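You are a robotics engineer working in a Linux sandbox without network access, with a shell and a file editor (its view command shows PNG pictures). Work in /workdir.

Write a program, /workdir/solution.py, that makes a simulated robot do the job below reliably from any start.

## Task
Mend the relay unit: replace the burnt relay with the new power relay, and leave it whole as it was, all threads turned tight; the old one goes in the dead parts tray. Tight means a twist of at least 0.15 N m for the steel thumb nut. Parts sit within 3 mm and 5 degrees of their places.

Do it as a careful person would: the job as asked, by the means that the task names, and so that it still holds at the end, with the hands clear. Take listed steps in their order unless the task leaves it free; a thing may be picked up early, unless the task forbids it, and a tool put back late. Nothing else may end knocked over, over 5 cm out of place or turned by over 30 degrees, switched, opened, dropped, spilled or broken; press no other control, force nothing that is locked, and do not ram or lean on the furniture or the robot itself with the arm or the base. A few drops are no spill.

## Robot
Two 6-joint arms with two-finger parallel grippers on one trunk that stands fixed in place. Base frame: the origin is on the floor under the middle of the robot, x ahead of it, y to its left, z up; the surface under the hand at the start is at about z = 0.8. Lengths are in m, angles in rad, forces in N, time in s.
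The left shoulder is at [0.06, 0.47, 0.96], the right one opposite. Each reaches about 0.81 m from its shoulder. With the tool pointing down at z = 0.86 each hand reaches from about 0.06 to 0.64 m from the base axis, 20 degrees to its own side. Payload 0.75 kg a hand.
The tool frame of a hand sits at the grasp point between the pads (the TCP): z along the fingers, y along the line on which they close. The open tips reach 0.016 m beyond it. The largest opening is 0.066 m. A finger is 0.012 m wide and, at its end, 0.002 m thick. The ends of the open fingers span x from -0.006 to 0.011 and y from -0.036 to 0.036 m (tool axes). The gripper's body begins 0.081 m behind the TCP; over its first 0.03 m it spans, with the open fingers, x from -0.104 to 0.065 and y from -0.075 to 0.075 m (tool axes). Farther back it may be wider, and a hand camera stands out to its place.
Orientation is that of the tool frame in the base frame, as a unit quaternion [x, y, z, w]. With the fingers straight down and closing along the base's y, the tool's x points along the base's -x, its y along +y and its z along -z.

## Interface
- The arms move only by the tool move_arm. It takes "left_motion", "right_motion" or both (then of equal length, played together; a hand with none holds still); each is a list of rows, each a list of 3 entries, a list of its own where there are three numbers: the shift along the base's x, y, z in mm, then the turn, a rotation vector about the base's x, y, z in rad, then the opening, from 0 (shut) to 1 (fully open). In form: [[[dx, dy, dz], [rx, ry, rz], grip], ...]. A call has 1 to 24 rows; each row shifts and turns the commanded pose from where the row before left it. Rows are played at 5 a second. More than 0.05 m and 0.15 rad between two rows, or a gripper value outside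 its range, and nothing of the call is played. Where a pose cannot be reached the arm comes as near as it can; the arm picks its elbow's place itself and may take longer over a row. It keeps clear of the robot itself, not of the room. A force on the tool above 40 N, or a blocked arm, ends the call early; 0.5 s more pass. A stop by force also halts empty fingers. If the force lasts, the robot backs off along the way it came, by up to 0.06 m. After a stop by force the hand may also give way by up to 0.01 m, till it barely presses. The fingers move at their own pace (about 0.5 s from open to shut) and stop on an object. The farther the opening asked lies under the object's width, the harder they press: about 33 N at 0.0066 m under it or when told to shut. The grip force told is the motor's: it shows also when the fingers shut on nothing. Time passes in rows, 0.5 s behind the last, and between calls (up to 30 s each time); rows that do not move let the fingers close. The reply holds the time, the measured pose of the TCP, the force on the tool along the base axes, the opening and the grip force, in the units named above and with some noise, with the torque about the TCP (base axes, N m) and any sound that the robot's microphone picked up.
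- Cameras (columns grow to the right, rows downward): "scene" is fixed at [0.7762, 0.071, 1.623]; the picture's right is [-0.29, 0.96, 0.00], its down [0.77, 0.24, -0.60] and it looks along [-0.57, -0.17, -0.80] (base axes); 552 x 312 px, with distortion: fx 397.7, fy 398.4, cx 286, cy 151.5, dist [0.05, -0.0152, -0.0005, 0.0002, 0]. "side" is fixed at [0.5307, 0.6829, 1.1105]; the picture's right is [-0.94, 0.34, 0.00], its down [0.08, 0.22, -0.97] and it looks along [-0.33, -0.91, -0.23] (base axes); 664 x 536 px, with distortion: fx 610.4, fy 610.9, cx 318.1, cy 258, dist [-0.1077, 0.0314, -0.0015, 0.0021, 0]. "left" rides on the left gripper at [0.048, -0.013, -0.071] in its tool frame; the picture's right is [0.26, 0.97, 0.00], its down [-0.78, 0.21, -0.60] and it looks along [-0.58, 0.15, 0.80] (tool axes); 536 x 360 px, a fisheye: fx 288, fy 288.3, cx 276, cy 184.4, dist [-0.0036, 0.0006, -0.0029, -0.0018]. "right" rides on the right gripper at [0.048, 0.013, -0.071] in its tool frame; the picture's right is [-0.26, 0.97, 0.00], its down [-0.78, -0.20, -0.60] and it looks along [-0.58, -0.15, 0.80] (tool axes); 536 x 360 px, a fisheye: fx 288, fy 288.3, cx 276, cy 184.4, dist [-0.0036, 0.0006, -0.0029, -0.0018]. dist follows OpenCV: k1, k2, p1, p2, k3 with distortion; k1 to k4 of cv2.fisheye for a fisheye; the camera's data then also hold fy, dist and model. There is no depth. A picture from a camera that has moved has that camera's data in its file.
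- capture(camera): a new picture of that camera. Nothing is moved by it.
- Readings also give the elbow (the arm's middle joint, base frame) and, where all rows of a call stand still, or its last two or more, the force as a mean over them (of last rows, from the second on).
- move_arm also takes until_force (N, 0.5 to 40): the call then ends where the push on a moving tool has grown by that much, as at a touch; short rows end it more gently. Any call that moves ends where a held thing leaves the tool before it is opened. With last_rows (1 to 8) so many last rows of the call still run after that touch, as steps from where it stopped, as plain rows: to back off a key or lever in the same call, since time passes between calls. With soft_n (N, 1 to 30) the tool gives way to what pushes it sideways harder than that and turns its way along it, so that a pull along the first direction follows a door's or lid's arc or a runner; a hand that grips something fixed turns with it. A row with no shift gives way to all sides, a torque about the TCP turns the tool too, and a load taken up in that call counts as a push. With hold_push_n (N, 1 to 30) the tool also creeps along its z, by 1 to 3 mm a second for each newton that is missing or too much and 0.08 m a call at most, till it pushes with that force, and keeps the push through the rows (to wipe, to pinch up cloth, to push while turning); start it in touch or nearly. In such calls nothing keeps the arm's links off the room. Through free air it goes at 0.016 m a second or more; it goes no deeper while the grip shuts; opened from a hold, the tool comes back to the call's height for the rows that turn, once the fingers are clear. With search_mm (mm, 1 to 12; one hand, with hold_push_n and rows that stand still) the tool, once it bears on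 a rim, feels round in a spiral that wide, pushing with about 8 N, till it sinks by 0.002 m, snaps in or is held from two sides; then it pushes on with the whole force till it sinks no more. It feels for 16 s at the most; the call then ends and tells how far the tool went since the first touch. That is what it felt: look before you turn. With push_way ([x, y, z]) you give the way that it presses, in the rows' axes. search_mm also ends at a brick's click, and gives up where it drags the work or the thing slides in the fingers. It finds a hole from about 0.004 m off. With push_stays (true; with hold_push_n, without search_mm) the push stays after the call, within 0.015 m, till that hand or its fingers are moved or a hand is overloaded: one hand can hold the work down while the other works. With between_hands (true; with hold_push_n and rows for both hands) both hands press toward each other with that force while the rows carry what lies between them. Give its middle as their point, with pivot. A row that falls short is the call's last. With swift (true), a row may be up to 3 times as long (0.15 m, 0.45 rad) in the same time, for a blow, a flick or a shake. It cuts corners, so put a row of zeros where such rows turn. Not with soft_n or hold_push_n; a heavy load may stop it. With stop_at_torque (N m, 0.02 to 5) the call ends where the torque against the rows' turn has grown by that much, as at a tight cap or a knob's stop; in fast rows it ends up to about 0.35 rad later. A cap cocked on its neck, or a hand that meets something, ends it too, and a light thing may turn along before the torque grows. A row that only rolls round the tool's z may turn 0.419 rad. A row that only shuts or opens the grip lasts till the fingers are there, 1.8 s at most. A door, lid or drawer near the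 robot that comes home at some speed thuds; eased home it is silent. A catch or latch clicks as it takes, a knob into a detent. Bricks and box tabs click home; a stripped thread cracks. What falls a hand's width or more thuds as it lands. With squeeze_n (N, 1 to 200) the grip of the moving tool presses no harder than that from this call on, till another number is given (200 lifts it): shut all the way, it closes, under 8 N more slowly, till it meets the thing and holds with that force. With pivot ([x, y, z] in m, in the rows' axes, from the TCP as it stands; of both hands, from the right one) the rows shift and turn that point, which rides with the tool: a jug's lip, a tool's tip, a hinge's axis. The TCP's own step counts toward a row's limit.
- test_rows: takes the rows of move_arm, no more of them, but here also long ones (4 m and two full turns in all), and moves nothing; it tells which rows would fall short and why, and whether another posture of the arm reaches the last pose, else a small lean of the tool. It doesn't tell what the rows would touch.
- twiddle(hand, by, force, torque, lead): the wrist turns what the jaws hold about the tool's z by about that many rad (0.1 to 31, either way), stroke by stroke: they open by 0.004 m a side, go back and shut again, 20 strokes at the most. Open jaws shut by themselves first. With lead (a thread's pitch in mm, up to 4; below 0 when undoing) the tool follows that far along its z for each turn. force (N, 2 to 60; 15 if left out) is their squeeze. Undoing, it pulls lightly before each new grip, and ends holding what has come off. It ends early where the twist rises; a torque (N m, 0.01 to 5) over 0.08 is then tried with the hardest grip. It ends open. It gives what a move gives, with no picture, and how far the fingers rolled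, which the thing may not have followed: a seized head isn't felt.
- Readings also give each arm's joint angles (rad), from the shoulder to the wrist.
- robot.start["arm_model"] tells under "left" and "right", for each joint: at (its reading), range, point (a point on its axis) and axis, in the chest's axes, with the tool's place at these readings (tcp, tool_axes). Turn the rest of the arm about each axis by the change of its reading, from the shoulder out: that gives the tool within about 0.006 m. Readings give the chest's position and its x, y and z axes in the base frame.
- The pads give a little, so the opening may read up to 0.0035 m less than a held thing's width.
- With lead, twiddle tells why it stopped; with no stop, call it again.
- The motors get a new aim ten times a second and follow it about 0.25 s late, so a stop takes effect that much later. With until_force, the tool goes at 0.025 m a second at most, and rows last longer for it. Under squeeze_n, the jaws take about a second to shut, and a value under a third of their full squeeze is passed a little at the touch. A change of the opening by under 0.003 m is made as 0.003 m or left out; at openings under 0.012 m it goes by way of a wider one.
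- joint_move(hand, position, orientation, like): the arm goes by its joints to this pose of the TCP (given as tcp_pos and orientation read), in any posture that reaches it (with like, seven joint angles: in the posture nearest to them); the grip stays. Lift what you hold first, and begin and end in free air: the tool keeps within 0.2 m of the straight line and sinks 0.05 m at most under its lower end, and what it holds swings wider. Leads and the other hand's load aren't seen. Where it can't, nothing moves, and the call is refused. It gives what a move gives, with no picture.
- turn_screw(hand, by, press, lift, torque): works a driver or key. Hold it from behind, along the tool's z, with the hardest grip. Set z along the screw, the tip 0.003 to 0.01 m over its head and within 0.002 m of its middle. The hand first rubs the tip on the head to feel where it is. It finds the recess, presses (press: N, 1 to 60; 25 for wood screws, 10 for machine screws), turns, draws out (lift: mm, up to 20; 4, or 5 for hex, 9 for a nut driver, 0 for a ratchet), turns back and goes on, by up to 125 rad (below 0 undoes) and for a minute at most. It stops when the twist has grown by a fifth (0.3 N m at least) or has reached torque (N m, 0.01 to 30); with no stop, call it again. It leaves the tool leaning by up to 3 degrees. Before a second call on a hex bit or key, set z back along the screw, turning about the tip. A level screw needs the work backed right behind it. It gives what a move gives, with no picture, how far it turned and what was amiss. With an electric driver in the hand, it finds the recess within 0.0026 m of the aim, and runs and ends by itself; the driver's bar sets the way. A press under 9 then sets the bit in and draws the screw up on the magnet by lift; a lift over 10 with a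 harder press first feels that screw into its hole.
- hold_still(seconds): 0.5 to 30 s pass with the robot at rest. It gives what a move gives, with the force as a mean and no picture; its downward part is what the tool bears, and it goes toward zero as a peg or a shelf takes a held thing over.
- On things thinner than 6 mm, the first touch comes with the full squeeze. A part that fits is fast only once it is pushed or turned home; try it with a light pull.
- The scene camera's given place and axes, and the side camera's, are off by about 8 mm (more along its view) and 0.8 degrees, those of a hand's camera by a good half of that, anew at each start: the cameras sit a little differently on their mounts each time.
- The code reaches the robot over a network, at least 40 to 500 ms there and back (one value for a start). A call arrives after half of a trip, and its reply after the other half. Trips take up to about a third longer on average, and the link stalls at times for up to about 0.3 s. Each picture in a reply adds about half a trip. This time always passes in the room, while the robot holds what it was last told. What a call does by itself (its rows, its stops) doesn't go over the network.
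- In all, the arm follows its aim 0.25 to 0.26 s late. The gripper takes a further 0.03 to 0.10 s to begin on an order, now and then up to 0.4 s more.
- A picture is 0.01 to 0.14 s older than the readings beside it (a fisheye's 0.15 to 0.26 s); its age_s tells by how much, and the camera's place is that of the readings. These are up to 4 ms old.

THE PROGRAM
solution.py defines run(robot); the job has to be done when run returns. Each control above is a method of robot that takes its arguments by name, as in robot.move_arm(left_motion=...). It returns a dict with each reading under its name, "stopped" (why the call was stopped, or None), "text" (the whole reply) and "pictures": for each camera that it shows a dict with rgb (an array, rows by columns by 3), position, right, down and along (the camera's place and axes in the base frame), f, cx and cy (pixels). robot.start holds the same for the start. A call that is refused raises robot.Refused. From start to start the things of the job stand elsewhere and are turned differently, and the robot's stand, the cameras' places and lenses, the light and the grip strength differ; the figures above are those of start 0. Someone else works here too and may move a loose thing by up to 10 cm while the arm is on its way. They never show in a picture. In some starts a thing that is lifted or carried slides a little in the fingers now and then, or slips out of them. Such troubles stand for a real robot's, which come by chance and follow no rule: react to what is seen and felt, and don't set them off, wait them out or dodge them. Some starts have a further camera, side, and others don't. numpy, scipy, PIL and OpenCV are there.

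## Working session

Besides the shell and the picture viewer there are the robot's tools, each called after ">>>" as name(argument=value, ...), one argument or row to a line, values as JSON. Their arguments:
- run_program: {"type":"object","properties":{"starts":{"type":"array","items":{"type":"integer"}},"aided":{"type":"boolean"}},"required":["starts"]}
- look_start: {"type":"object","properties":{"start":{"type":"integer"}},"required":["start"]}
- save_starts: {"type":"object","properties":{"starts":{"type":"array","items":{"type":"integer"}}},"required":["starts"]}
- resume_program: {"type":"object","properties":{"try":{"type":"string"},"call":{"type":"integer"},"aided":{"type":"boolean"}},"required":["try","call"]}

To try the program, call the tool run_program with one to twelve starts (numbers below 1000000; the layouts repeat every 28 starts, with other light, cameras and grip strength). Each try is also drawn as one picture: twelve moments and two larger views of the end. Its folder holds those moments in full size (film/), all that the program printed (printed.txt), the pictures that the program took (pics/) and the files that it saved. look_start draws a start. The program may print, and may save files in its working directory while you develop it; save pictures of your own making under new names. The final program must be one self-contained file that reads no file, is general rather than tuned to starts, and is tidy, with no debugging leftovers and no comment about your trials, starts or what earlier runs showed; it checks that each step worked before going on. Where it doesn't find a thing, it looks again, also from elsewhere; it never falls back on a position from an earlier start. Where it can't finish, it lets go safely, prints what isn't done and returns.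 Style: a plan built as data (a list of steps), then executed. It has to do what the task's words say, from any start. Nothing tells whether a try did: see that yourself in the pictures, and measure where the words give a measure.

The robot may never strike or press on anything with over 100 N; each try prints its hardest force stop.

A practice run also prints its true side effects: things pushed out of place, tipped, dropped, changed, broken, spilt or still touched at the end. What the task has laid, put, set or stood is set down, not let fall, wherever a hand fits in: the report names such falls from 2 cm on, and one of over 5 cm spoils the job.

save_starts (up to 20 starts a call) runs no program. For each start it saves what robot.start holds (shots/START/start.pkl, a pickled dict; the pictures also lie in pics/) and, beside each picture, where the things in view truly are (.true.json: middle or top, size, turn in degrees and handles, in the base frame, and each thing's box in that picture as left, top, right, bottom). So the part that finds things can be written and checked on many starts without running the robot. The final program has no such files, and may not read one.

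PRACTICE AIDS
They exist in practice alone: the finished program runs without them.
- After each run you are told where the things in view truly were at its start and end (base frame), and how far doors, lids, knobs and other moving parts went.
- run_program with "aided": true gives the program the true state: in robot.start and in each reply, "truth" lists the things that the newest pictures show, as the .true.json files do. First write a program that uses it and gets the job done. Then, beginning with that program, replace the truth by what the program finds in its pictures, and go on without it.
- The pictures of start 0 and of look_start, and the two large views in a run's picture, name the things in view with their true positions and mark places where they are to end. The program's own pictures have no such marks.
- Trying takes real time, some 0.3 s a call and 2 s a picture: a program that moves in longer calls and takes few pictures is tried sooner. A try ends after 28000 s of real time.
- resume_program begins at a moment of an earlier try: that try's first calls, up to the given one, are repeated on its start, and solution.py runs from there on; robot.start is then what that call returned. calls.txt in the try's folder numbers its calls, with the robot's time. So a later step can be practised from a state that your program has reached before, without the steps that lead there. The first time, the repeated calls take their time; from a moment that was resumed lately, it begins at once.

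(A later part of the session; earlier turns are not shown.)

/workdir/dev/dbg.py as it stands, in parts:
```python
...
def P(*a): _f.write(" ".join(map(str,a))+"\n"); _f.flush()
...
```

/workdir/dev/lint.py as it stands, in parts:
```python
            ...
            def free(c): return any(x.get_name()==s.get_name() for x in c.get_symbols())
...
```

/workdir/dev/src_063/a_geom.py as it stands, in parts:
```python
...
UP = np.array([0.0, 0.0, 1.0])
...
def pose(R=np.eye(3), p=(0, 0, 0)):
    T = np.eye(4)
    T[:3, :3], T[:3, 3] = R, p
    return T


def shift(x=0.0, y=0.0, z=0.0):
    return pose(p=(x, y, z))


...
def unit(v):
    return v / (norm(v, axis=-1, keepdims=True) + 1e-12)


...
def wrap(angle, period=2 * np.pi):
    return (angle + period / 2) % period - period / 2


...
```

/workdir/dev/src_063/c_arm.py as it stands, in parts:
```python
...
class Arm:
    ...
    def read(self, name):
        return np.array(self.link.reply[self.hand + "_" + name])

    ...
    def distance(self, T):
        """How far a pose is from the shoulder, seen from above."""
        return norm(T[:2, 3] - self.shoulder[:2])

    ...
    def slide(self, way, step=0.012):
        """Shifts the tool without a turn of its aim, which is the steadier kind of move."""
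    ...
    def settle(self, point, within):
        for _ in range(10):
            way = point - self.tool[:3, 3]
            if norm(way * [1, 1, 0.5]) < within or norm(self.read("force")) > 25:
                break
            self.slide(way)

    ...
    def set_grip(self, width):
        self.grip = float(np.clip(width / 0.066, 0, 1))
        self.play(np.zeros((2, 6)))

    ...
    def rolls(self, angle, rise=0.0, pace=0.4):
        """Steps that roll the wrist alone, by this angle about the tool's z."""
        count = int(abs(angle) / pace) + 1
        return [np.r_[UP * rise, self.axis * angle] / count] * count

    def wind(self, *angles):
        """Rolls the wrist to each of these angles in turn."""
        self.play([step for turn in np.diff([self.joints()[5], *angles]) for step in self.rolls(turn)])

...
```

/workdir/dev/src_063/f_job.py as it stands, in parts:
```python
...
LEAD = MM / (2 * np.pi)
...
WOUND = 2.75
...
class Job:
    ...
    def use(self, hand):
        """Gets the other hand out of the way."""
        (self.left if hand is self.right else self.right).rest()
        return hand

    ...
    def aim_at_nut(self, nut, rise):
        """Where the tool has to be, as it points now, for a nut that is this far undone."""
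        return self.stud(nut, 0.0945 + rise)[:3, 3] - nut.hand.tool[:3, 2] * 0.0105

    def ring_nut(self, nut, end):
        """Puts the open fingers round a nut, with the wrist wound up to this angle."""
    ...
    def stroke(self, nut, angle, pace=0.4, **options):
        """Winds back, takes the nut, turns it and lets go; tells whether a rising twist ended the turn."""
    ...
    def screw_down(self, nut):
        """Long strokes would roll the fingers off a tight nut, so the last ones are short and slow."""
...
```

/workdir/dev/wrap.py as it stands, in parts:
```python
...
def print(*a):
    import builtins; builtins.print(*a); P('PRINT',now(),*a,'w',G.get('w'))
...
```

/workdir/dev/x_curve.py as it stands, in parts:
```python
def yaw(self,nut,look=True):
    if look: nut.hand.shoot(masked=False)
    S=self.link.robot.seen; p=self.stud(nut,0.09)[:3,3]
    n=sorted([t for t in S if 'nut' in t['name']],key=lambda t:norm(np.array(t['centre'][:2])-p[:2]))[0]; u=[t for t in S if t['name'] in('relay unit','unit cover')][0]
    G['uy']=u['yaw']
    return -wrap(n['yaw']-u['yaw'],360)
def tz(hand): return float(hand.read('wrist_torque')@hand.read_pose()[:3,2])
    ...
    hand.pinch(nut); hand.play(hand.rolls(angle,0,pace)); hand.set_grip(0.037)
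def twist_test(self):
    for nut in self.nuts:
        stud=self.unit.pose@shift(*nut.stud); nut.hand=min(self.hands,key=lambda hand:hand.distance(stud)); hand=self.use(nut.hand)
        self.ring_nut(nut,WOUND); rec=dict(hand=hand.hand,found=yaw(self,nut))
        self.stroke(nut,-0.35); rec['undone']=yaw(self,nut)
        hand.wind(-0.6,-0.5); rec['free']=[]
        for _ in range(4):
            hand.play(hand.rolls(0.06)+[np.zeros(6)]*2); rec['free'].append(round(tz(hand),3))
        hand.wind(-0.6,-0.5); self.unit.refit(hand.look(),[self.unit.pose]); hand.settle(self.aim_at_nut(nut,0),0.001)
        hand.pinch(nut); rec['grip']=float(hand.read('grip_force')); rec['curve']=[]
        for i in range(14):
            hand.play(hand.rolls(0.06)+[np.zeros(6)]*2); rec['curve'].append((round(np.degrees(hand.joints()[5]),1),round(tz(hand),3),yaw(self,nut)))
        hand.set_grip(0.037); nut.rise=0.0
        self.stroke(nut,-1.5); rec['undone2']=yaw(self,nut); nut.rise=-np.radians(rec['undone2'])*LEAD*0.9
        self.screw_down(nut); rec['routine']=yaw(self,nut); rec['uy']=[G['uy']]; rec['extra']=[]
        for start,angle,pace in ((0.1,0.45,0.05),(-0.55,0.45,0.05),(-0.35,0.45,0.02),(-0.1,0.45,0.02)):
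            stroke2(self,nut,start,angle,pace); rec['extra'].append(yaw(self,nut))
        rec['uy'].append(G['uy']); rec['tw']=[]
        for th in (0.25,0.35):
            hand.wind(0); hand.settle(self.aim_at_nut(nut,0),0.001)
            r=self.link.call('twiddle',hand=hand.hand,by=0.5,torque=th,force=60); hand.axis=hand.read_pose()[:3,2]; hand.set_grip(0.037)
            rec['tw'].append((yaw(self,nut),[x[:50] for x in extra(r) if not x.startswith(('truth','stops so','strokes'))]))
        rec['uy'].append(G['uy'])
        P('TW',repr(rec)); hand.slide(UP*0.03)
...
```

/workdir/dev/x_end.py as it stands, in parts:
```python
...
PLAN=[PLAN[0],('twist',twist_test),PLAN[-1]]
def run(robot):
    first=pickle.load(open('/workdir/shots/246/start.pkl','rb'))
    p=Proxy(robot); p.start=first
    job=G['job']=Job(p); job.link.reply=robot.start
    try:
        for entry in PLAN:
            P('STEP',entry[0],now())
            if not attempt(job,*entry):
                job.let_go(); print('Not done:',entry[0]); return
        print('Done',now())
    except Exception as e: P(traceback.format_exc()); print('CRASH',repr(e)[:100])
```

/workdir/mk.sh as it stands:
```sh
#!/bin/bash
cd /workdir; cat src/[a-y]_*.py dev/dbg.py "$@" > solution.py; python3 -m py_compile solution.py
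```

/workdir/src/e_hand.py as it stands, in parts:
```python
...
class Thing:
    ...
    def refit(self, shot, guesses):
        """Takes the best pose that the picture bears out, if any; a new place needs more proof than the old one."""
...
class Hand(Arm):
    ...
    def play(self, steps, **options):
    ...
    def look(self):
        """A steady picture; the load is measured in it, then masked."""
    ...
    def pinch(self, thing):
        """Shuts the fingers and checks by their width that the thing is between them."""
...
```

```bash
cd /workdir && cp dev/final_063.py solution.py && cat > dev/curve.py <<'EOF'
import glob,sys,re,numpy as np
R=[]
for d in sorted(glob.glob('runs/%s_*'%sys.argv[1])):
    for l in open(d+'/log.txt'):
        if l.startswith('TW '):
            r=eval(l[3:]); R.append(r)
            print(d[5:],r['hand'],'grip',r['grip'],'routine',r['routine'],'extra',r['extra'],'tw',[(a,[x[-22:] for x in b]) for a,b in r['tw']],'unit',r['uy'])
        elif 'PRINT' in l and 'Done' not in l or 'crack' in l.lower(): print(d[5:],l[:160].strip())
pts=[]
for r in R:
    f=np.mean(r['free']); print('free %.2f'%f,' '.join('%d:%.2f'%(y,f-t) for q,t,y in r['curve']))
    last=r['undone']
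    for q,t,y in r['curve']:
        pts.append((y,f-t,y-last)); last=y
pts=np.array(pts)
for lo in range(-20,34,3):
    m=(pts[:,0]>=lo)&(pts[:,0]<lo+3)&(pts[:,2]>=1)
    if m.any(): print(lo+1,m.sum(),'%.3f +- %.3f'%(pts[m,1].mean(),pts[m,1].std()))
EOF
python3 dev/curve.py 068
```

```text
068_start1 right grip 28.2 routine 26.0 extra [26.0, 27.0, 28.0, 29.0] tw [(29.0, ['fingers rolled: 0.506']), (29.0, ['fingers rolled: 0.506'])] unit [-72.0, -72.0, -72.0]
068_start1 right grip 28.1 routine 26.0 extra [27.0, 27.0, 29.0, 30.0] tw [(33.0, ['fingers rolled: 0.07', 'ist rose to the torque']), (33.0, ['fingers rolled: 0.506'])] unit [-72.0, -72.0, -72.0]
068_start123 left grip 29.4 routine 28.0 extra [28.0, 29.0, 30.0, 30.0] tw [(31.0, ['fingers rolled: 0.489']), (31.0, ['fingers rolled: 0.506'])] unit [-89.0, -89.0, -89.0]
068_start123 right grip 29.2 routine 28.0 extra [29.0, 29.0, 30.0, 31.0] tw [(31.0, ['fingers rolled: 0.506']), (32.0, ['fingers rolled: 0.506'])] unit [-89.0, -89.0, -89.0]
068_start133 right grip 32.9 routine 45.0 extra [46.0, 66.0, 72.0, 83.0] tw [(82.0, ['fingers rolled: 0.244', 'ist rose to the torque']), (80.0, ['fingers rolled: 0.349', 'ist rose to the torque'])] unit [-102.0, -102.0, -102.0]
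068_start133 right grip 33.5 routine 29.0 extra [30.0, 30.0, 31.0, 32.0] tw [(32.0, ['fingers rolled: 0.209', 'ist rose to the torque']), (32.0, ['fingers rolled: 0.506'])] unit [-102.0, -102.0, -102.0]
068_start19 right grip 33.1 routine 28.0 extra [27.0, 28.0, 28.0, 40.0] tw [(39.0, ['fingers rolled: 0.192', 'ist rose to the torque']), (45.0, ['fingers rolled: 0.506'])] unit [-123.0, -123.0, -123.0]
068_start19 right grip 33.1 routine 26.0 extra [27.0, 27.0, 29.0, 30.0] tw [(30.0, ['fingers rolled: 0.07', 'ist rose to the torque']), (31.0, ['fingers rolled: 0.192', 'ist rose to the torque'])] unit [-124.0, -124.0, -124.0]
068_start21 right grip 32.9 routine 23.0 extra [26.0, 27.0, 28.0, 32.0] tw [(32.0, ['fingers rolled: 0.262', 'ist rose to the torque']), (32.0, ['fingers rolled: 0.314', 'ist rose to the torque'])] unit [-102.0, -102.0, -102.0]
068_start21 right grip 32.5 routine 26.0 extra [26.0, 27.0, 28.0, 29.0] tw [(29.0, ['fingers rolled: 0.506']), (29.0, ['fingers rolled: 0.506'])] unit [-102.0, -102.0, -102.0]
068_start22 left grip 30.6 routine 30.0 extra [31.0, 31.0, 41.0, 41.0] tw [(41.0, ['fingers rolled: 0.506']), (45.0, ['fingers rolled: 0.506'])] unit [-76.0, -76.0, -76.0]
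068_start22 right grip 31.0 routine 27.0 extra [28.0, 28.0, 29.0, 30.0] tw [(30.0, ['fingers rolled: 0.192', 'ist rose to the torque']), (31.0, ['fingers rolled: 0.506'])] unit [-76.0, -76.0, -76.0]
068_start27 left grip 29.0 routine 32.0 extra [32.0, 33.0, 34.0, 34.0] tw [(35.0, ['fingers rolled: 0.506']), (35.0, ['fingers rolled: 0.506'])] unit [-108.0, -108.0, -108.0]
068_start27 right grip 29.1 routine 30.0 extra [30.0, 31.0, 32.0, 32.0] tw [(33.0, ['fingers rolled: 0.489', 'ist rose to the torque']), (33.0, ['fingers rolled: 0.489'])] unit [-108.0, -108.0, -108.0]
068_start3 left grip 32.8 routine 27.0 extra [28.0, 28.0, 29.0, 30.0] tw [(30.0, ['fingers rolled: 0.209', 'ist rose to the torque']), (30.0, ['fingers rolled: 0.506'])] unit [-109.0, -109.0, -109.0]
068_start3 right grip 33.0 routine 29.0 extra [29.0, 30.0, 31.0, 32.0] tw [(32.0, ['fingers rolled: 0.489']), (33.0, ['fingers rolled: 0.506'])] unit [-110.0, -110.0, -110.0]
free -0.09 -17:0.04 -13:0.02 -10:0.04 -6:-0.02 -3:0.03 0:0.03 4:0.05 7:0.05 10:0.07 14:0.10 16:0.15 18:0.18 20:0.21 22:0.25
free -0.09 -15:0.03 -11:0.04 -8:0.02 -4:0.03 -1:-0.00 3:0.01 6:0.05 9:0.02 13:0.08 16:0.08 17:0.09 17:0.13 18:-0.02 18:0.04
free -0.10 -17:0.01 -14:0.03 -10:-0.01 -7:0.07 -4:0.07 -1:0.03 3:0.06 6:0.06 10:0.08 13:0.13 15:0.10 18:0.18 21:0.18 23:0.25
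free -0.12 -16:0.03 -13:0.01 -9:0.02 -6:-0.00 -3:0.02 1:0.04 4:0.01 7:0.05 8:0.05 9:0.02 11:0.07 12:0.06 15:0.06 17:0.14
free -0.09 -18:-0.02 -14:0.01 -11:-0.01 -8:-0.00 -4:0.02 0:0.03 3:-0.02 7:0.13 10:0.09 13:0.19 15:0.19 19:0.14 22:0.17 25:0.13
free -0.08 -16:0.01 -13:0.03 -9:0.06 -5:0.03 -2:0.06 1:0.05 5:0.05 8:0.03 11:0.08 15:0.14 18:0.15 18:0.14 18:0.09 18:0.09
free -0.08 -12:-0.01 -8:0.05 -5:0.04 -2:0.04 2:0.05 5:0.09 8:0.06 10:0.07 13:0.08 13:-0.03 13:0.05 13:0.10 15:0.15 16:0.15
free -0.10 -16:-0.05 -13:-0.03 -10:-0.03 -6:0.02 -3:-0.02 0:0.00 3:0.02 6:0.05 9:0.06 12:0.03 14:0.08 16:0.05 18:0.14 20:0.14
free -0.07 -17:-0.04 -13:0.05 -10:0.01 -6:0.08 -2:0.04 2:0.09 6:0.09 9:0.09 12:0.12 15:0.19 18:0.24 21:0.28 23:0.27 24:0.26
free -0.06 -15:-0.04 -12:-0.03 -8:0.02 -5:0.02 -2:0.07 2:0.06 5:0.03 9:0.07 12:0.15 15:0.17 18:0.20 19:0.17 19:0.15 20:0.16
free -0.10 -15:-0.00 -12:-0.03 -8:-0.01 -4:0.07 -1:-0.00 2:0.02 6:0.06 9:0.07 12:0.11 15:0.19 16:0.18 17:0.24 17:0.14 17:0.08
free -0.08 -17:0.07 -13:-0.00 -10:0.04 -6:0.02 -3:0.04 1:0.01 4:0.05 7:0.10 11:0.09 14:0.08 17:0.13 18:0.18 19:0.16 19:0.13
free -0.08 -16:0.06 -13:0.03 -9:0.06 -6:0.04 -2:0.03 1:0.05 4:0.07 8:0.07 11:0.10 14:0.15 17:0.17 20:0.20 21:0.19 21:0.21
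free -0.08 -17:0.03 -14:0.05 -10:0.04 -7:0.06 -3:0.06 0:0.04 4:0.01 7:0.08 10:0.10 14:0.14 17:0.18 20:0.24 22:0.16 24:0.28
free -0.08 -15:0.03 -11:0.01 -8:0.04 -5:0.06 -1:0.09 3:0.08 6:0.09 9:0.05 13:0.08 16:0.14 19:0.19 19:0.16 19:0.14 19:0.11
free -0.06 -17:0.04 -14:0.06 -11:0.08 -7:0.11 -4:0.07 -1:0.12 3:0.02 6:0.06 8:0.10 11:0.09 14:0.18 16:0.16 19:0.23 22:0.34
-19 1 -0.016 +- 0.000
-16 14 0.015 +- 0.035
-13 14 0.013 +- 0.030
-10 13 0.027 +- 0.032
-7 15 0.032 +- 0.036
-4 14 0.038 +- 0.024
-1 14 0.039 +- 0.033
2 14 0.039 +- 0.029
5 15 0.053 +- 0.024
8 17 0.064 +- 0.029
11 15 0.087 +- 0.028
14 19 0.130 +- 0.044
17 21 0.148 +- 0.057
20 13 0.192 +- 0.039
23 8 0.247 +- 0.056
26 1 0.131 +- 0.000
```

```bash
cd /workdir && echo "sounds:"; grep -hi "sound\|crack\|click\|heard" runs/068_*/log.txt | cut -c1-140 | sort | uniq -c | sort -rn | head -5; grep -E "stroke|from yaw|!!|go off" runs/068_start133/log.txt | head -50 | cut -c1-170
python3 - <<'EOF'
s=open('dev/x_curve.py').read()
a=s.index('def twist_test')
e=open('dev/x_end.py').read()
s=s[:a]+'''def twist_test(self):
    for nut in self.nuts:
        stud=self.unit.pose@shift(*nut.stud); nut.hand=min(self.hands,key=lambda hand:hand.distance(stud)); hand=self.use(nut.hand)
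        self.ring_nut(nut,WOUND); found=yaw(self,nut); rel=lambda:wrap(yaw(self,nut)-found,360); P('TW found',found)
        self.stroke(nut,-0.75); P('TW undone',rel()); free=[]
        hand.wind(-0.6,-0.5)
        for _ in range(4):
            hand.play(hand.rolls(0.06)+[np.zeros(6)]*2); free.append(tz(hand))
        hand.wind(-0.6,-0.5); self.unit.refit(hand.look(),[self.unit.pose]); hand.settle(self.aim_at_nut(nut,0),0.001)
        hand.pinch(nut); out=[]
        for i in range(15):
            hand.play(hand.rolls(0.06)+[np.zeros(6)]*2); t=np.mean(free)-tz(hand); out.append('%d:%.2f'%(rel(),t))
        hand.set_grip(0.037); nut.rise=0.0; P('TW curve',*out)
        self.stroke(nut,-1.5); u=rel(); nut.rise=max(0,-np.radians(u+27))*LEAD*0.9
        self.screw_down(nut); P('TW undone',u,'routine again',rel())
        hand.slide(UP*0.03)
PLAN=[PLAN[0],('twist',twist_test)]
TRIES=2
'''+e[e.index('def run(robot)'):]
open('dev/x_end3.py','w').write(s)
EOF
./mk.sh dev/wrap.py dev/x_end3.py
```

```text
sounds:
   stroke 0.1 -0.35 False to -0.36 err [0.9 -0.8 -0.8] #70 t121
   from yaw -0
   stroke 0.2 -1.50 False to -1.55 err [6.9 -7.5 1.1] #130 t176
   from yaw 25
   !! #146 t197 ['stopped in row 11 (right hand): the torque grew by the amount asked; the commanded pose is now the measured one']
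   stroke 0.1 0.50 True to 0.51 err [-3.9 2.4 -0.0] #148 t199
   from yaw -25
   !! #156 t208 ['stopped in row 3 (right hand): the torque grew by the amount asked; the commanded pose is now the measured one']
   stroke 0.1 0.50 True to 0.08 err [1.9 -1.6 -0.0] #158 t210
   from yaw 20
   stroke 0.0 0.50 False to 0.52 err [-5.3 1.3 -0.1] #172 t228
   from yaw 23
   !! #187 t244 ['stopped in row 3 (right hand): the torque grew by the amount asked; the commanded pose is now the measured one']
   stroke 0.0 0.50 True to 0.05 err [0.6 -2.2 2.2] #189 t246
   from yaw 31
   stroke 0.0 0.45 False to 0.48 err [0.8 4.1 -0.2] #205 t264
   from yaw 31
   stroke 0.0 0.45 False to 0.42 err [-3.4 0.7 -0.4] #221 t283
   from yaw 31
   !! #294 t382 ['fingers rolled: 0.244', 'strokes: 2', 'stopped: the twist at the wrist rose to the torque asked for']
   !! #302 t402 ['fingers rolled: 0.349', 'strokes: 2', 'stopped: the twist at the wrist rose to the torque asked for']
   stroke 0.1 -0.35 False to -0.35 err [0.6 0.5 0.5] #335 t438
   from yaw -0
   stroke 0.2 -1.50 False to -1.49 err [-0.0 1.3 -0.9] #385 t483
   from yaw 18
   stroke 0.1 0.50 False to 0.48 err [1.8 1.8 0.3] #394 t495
   from yaw -68
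   stroke 0.0 0.50 False to 0.51 err [1.5 2.8 0.7] #402 t506
   from yaw -39
   stroke 0.0 0.50 False to 0.50 err [1.1 0.2 2.9] #411 t520
   from yaw -12
   !! #419 t529 ['stopped in row 5 (right hand): the torque grew by the amount asked; the commanded pose is now the measured one']
   stroke 0.0 0.50 True to 0.17 err [1.1 2.1 -3.4] #421 t532
   from yaw 12
   !! #432 t545 ['stopped in row 7 (right hand): the torque grew by the amount asked; the commanded pose is now the measured one']
   stroke 0.0 0.50 True to 0.28 err [-0.2 0.5 -0.9] #434 t547
   from yaw 18
   !! #442 t557 ['stopped in row 7 (right hand): the torque grew by the amount asked; the commanded pose is now the measured one']
   stroke 0.0 0.50 True to 0.27 err [-0.6 0.6 -0.7] #444 t559
   from yaw 22
   stroke 0.0 0.45 False to 0.45 err [1.3 1.1 1.0] #456 t573
   from yaw 22
   stroke 0.0 0.45 False to 0.44 err [1.3 1.7 0.6] #465 t584
   from yaw 28
   !! #506 t646 ['fingers rolled: 0.209', 'strokes: 2', 'stopped: the twist at the wrist rose to the torque asked for']
   !! #511 t656 ['fingers rolled: 0.506', 'strokes: 1']
```

>>> resume_program(
  try="064_start246",
  call=1325,
  aided=true,
)

```text
start 246: the program ran to its end; ended at 2275 s after 359 calls; force stops 0; side effects: none; picture: runs/069_start246/film.png
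truly, at the start (base frame, m): relay unit middle [0.447, -0.069, 0.849], turned -76.0 degrees; unit cover middle [0.447, -0.069, 0.864], turned -76.0 degrees; power relay middle [0.485, -0.31, 0.822], turned 98.0 degrees; steel thumb nut middle [0.442, 0.002, 0.892], turned -76.0 degrees; steel thumb nut middle [0.475, -0.134, 0.892], turned -76.0 degrees; dead parts tray top [0.46, 0.137, 0.804], turned -79.0 degrees; dead parts tray middle [0.46, 0.137, 0.812], turned -79.0 degrees; relay holder middle [0.504, -0.344, 0.814], turned -123.0 degrees; tin signal modulator middle [0.678, -0.193, 0.813], turned -98.0 degrees; 20-pin memory chip marked 006 middle [0.654, -0.1, 0.805], turned -102.0 degrees; red wire middle [0.681, -0.217, 0.803]; 20-pin memory chip marked 005 middle [0.664, -0.101, 0.805], turned -112.0 degrees; orange wire middle [0.689, -0.216, 0.805]; blue wire middle [0.69, -0.231, 0.804]; edge connector adapter middle [0.65, -0.049, 0.804], turned -95.0 degrees; 16-pin memory chip middle [0.678, -0.104, 0.805], turned -98.0 degrees
truly, at the end (base frame, m): relay unit middle [0.437, -0.077, 0.849], turned -80.0 degrees; unit cover middle [0.437, -0.077, 0.864], turned -80.0 degrees; steel thumb nut middle [0.437, -0.006, 0.892], turned 150.0 degrees; steel thumb nut middle [0.461, -0.143, 0.892], turned -65.0 degrees; burnt relay middle [0.459, 0.139, 0.816], turned -130.0 degrees; dead parts tray top [0.46, 0.137, 0.804], turned -79.0 degrees; 20-pin memory chip marked 006 middle [0.654, -0.1, 0.805], turned -102.0 degrees; relay holder middle [0.504, -0.344, 0.814], turned -123.0 degrees; 20-pin memory chip marked 005 middle [0.664, -0.101, 0.805], turned -112.0 degrees; edge connector adapter middle [0.65, -0.049, 0.804], turned -95.0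 degrees; tin signal modulator middle [0.678, -0.193, 0.813], turned -98.0 degrees; 16-pin memory chip middle [0.678, -0.104, 0.805], turned -98.0 degrees; red wire middle [0.681, -0.217, 0.803]; orange wire middle [0.689, -0.216, 0.805]; slot cover middle [0.697, -0.128, 0.805], turned -59.0 degrees; blue wire middle [0.69, -0.231, 0.804]
truly, parts that move: cell contact slider slides from 0 (shut) to 7 (open) mm: 0 at the start, 0 to 0 on the way, 0 at the end; cell tester load key slides from 0 (shut) to 2 (open) mm: -0 at the start, -0 to -0 on the way, -0 at the end
Done #359 t2275
```

```bash
cd /workdir && cp dev/final_063.py solution.py && d=$(ls -d runs/069*) && grep -E "^TW|PRINT|Trace|Error|stroke|from yaw" $d/log.txt | cut -c1-250
```

```text
TW found 127.0
   stroke 0.1 -0.75 False to -0.77 err [1.1 -5.1 2.3] #68 t1953
   from yaw 127
TW undone -1.0
TW curve -1:0.28 0:0.25 1:0.28 1:0.23 2:0.16 2:0.15 2:0.17 2:0.28 2:0.25 3:-0.05 3:0.11 3:0.05 3:0.15 3:0.13 3:0.11
   stroke 0.2 -1.50 False to -1.50 err [-0.5 -5.2 -0.6] #125 t2003
   from yaw 130
   stroke 0.0 0.50 False to 0.50 err [-0.3 -0.5 -0.4] #139 t2020
   from yaw 55
   stroke 0.0 0.50 False to 0.50 err [1.0 0.8 -1.6] #146 t2032
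   from yaw 81
   stroke 0.0 0.50 True to 0.30 err [1.1 -0.5 -2.3] #155 t2044
   from yaw 108
   stroke 0.0 0.50 True to 0.32 err [1.6 1.0 1.9] #165 t2056
   from yaw 123
   stroke 0.0 0.50 False to 0.49 err [-1.2 -0.9 -0.8] #172 t2067
   from yaw 125
   stroke 0.0 0.50 True to 0.30 err [0.6 0.7 1.6] #181 t2078
   from yaw 126
   stroke 0.0 0.45 False to 0.44 err [0.7 0.7 1.0] #193 t2092
   from yaw 126
   stroke 0.0 0.45 False to 0.44 err [1.5 1.8 1.0] #203 t2104
   from yaw 128
TW undone -72.0 routine again 3.0
TW found -21.0
   stroke 0.1 -0.75 False to -0.75 err [-0.6 0.6 -0.2] #234 t2137
   from yaw -21
TW undone -42.0
TW curve -38:0.09 -35:0.07 -32:0.03 -28:0.05 -25:0.08 -22:0.06 -18:0.12 -16:0.06 -15:0.08 -15:0.11 -13:0.10 -10:0.14 -8:0.16 -5:0.16 -3:0.29
   stroke 0.2 -1.50 False to -1.50 err [1.2 0.5 -0.3] #287 t2183
   from yaw -23
   stroke 0.1 0.50 False to 0.50 err [-1.1 -1.0 0.4] #297 t2195
   from yaw -109
   stroke 0.0 0.50 False to 0.50 err [-0.6 0.9 0.9] #303 t2203
   from yaw -81
   stroke 0.0 0.50 False to 0.49 err [-1.4 -2.1 -0.1] #310 t2215
   from yaw -52
   stroke 0.0 0.50 True to 0.27 err [0.6 0.3 -4.1] #322 t2230
   from yaw -30
   stroke 0.0 0.50 True to 0.26 err [-0.1 0.4 -4.3] #331 t2242
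   from yaw -18
   stroke 0.0 0.50 True to 0.22 err [1.3 0.9 -1.3] #340 t2253
   from yaw -18
   stroke 0.0 0.45 False to 0.45 err [0.2 0.0 0.1] #348 t2262
   from yaw -18
   stroke 0.0 0.45 False to 0.45 err [-1.6 -1.5 -0.6] #357 t2273
   from yaw -16
TW undone -88.0 routine again 6.0
PRINT #359 t2275 Done #359 t2275 w 0.0224
```

```bash
cd /workdir && cmp solution.py dev/final_063.py && echo "final in place" && ls -d runs/*start24[7-9] runs/*start25[0-8] 2>/dev/null
```

```text
final in place
runs/064_start251
```

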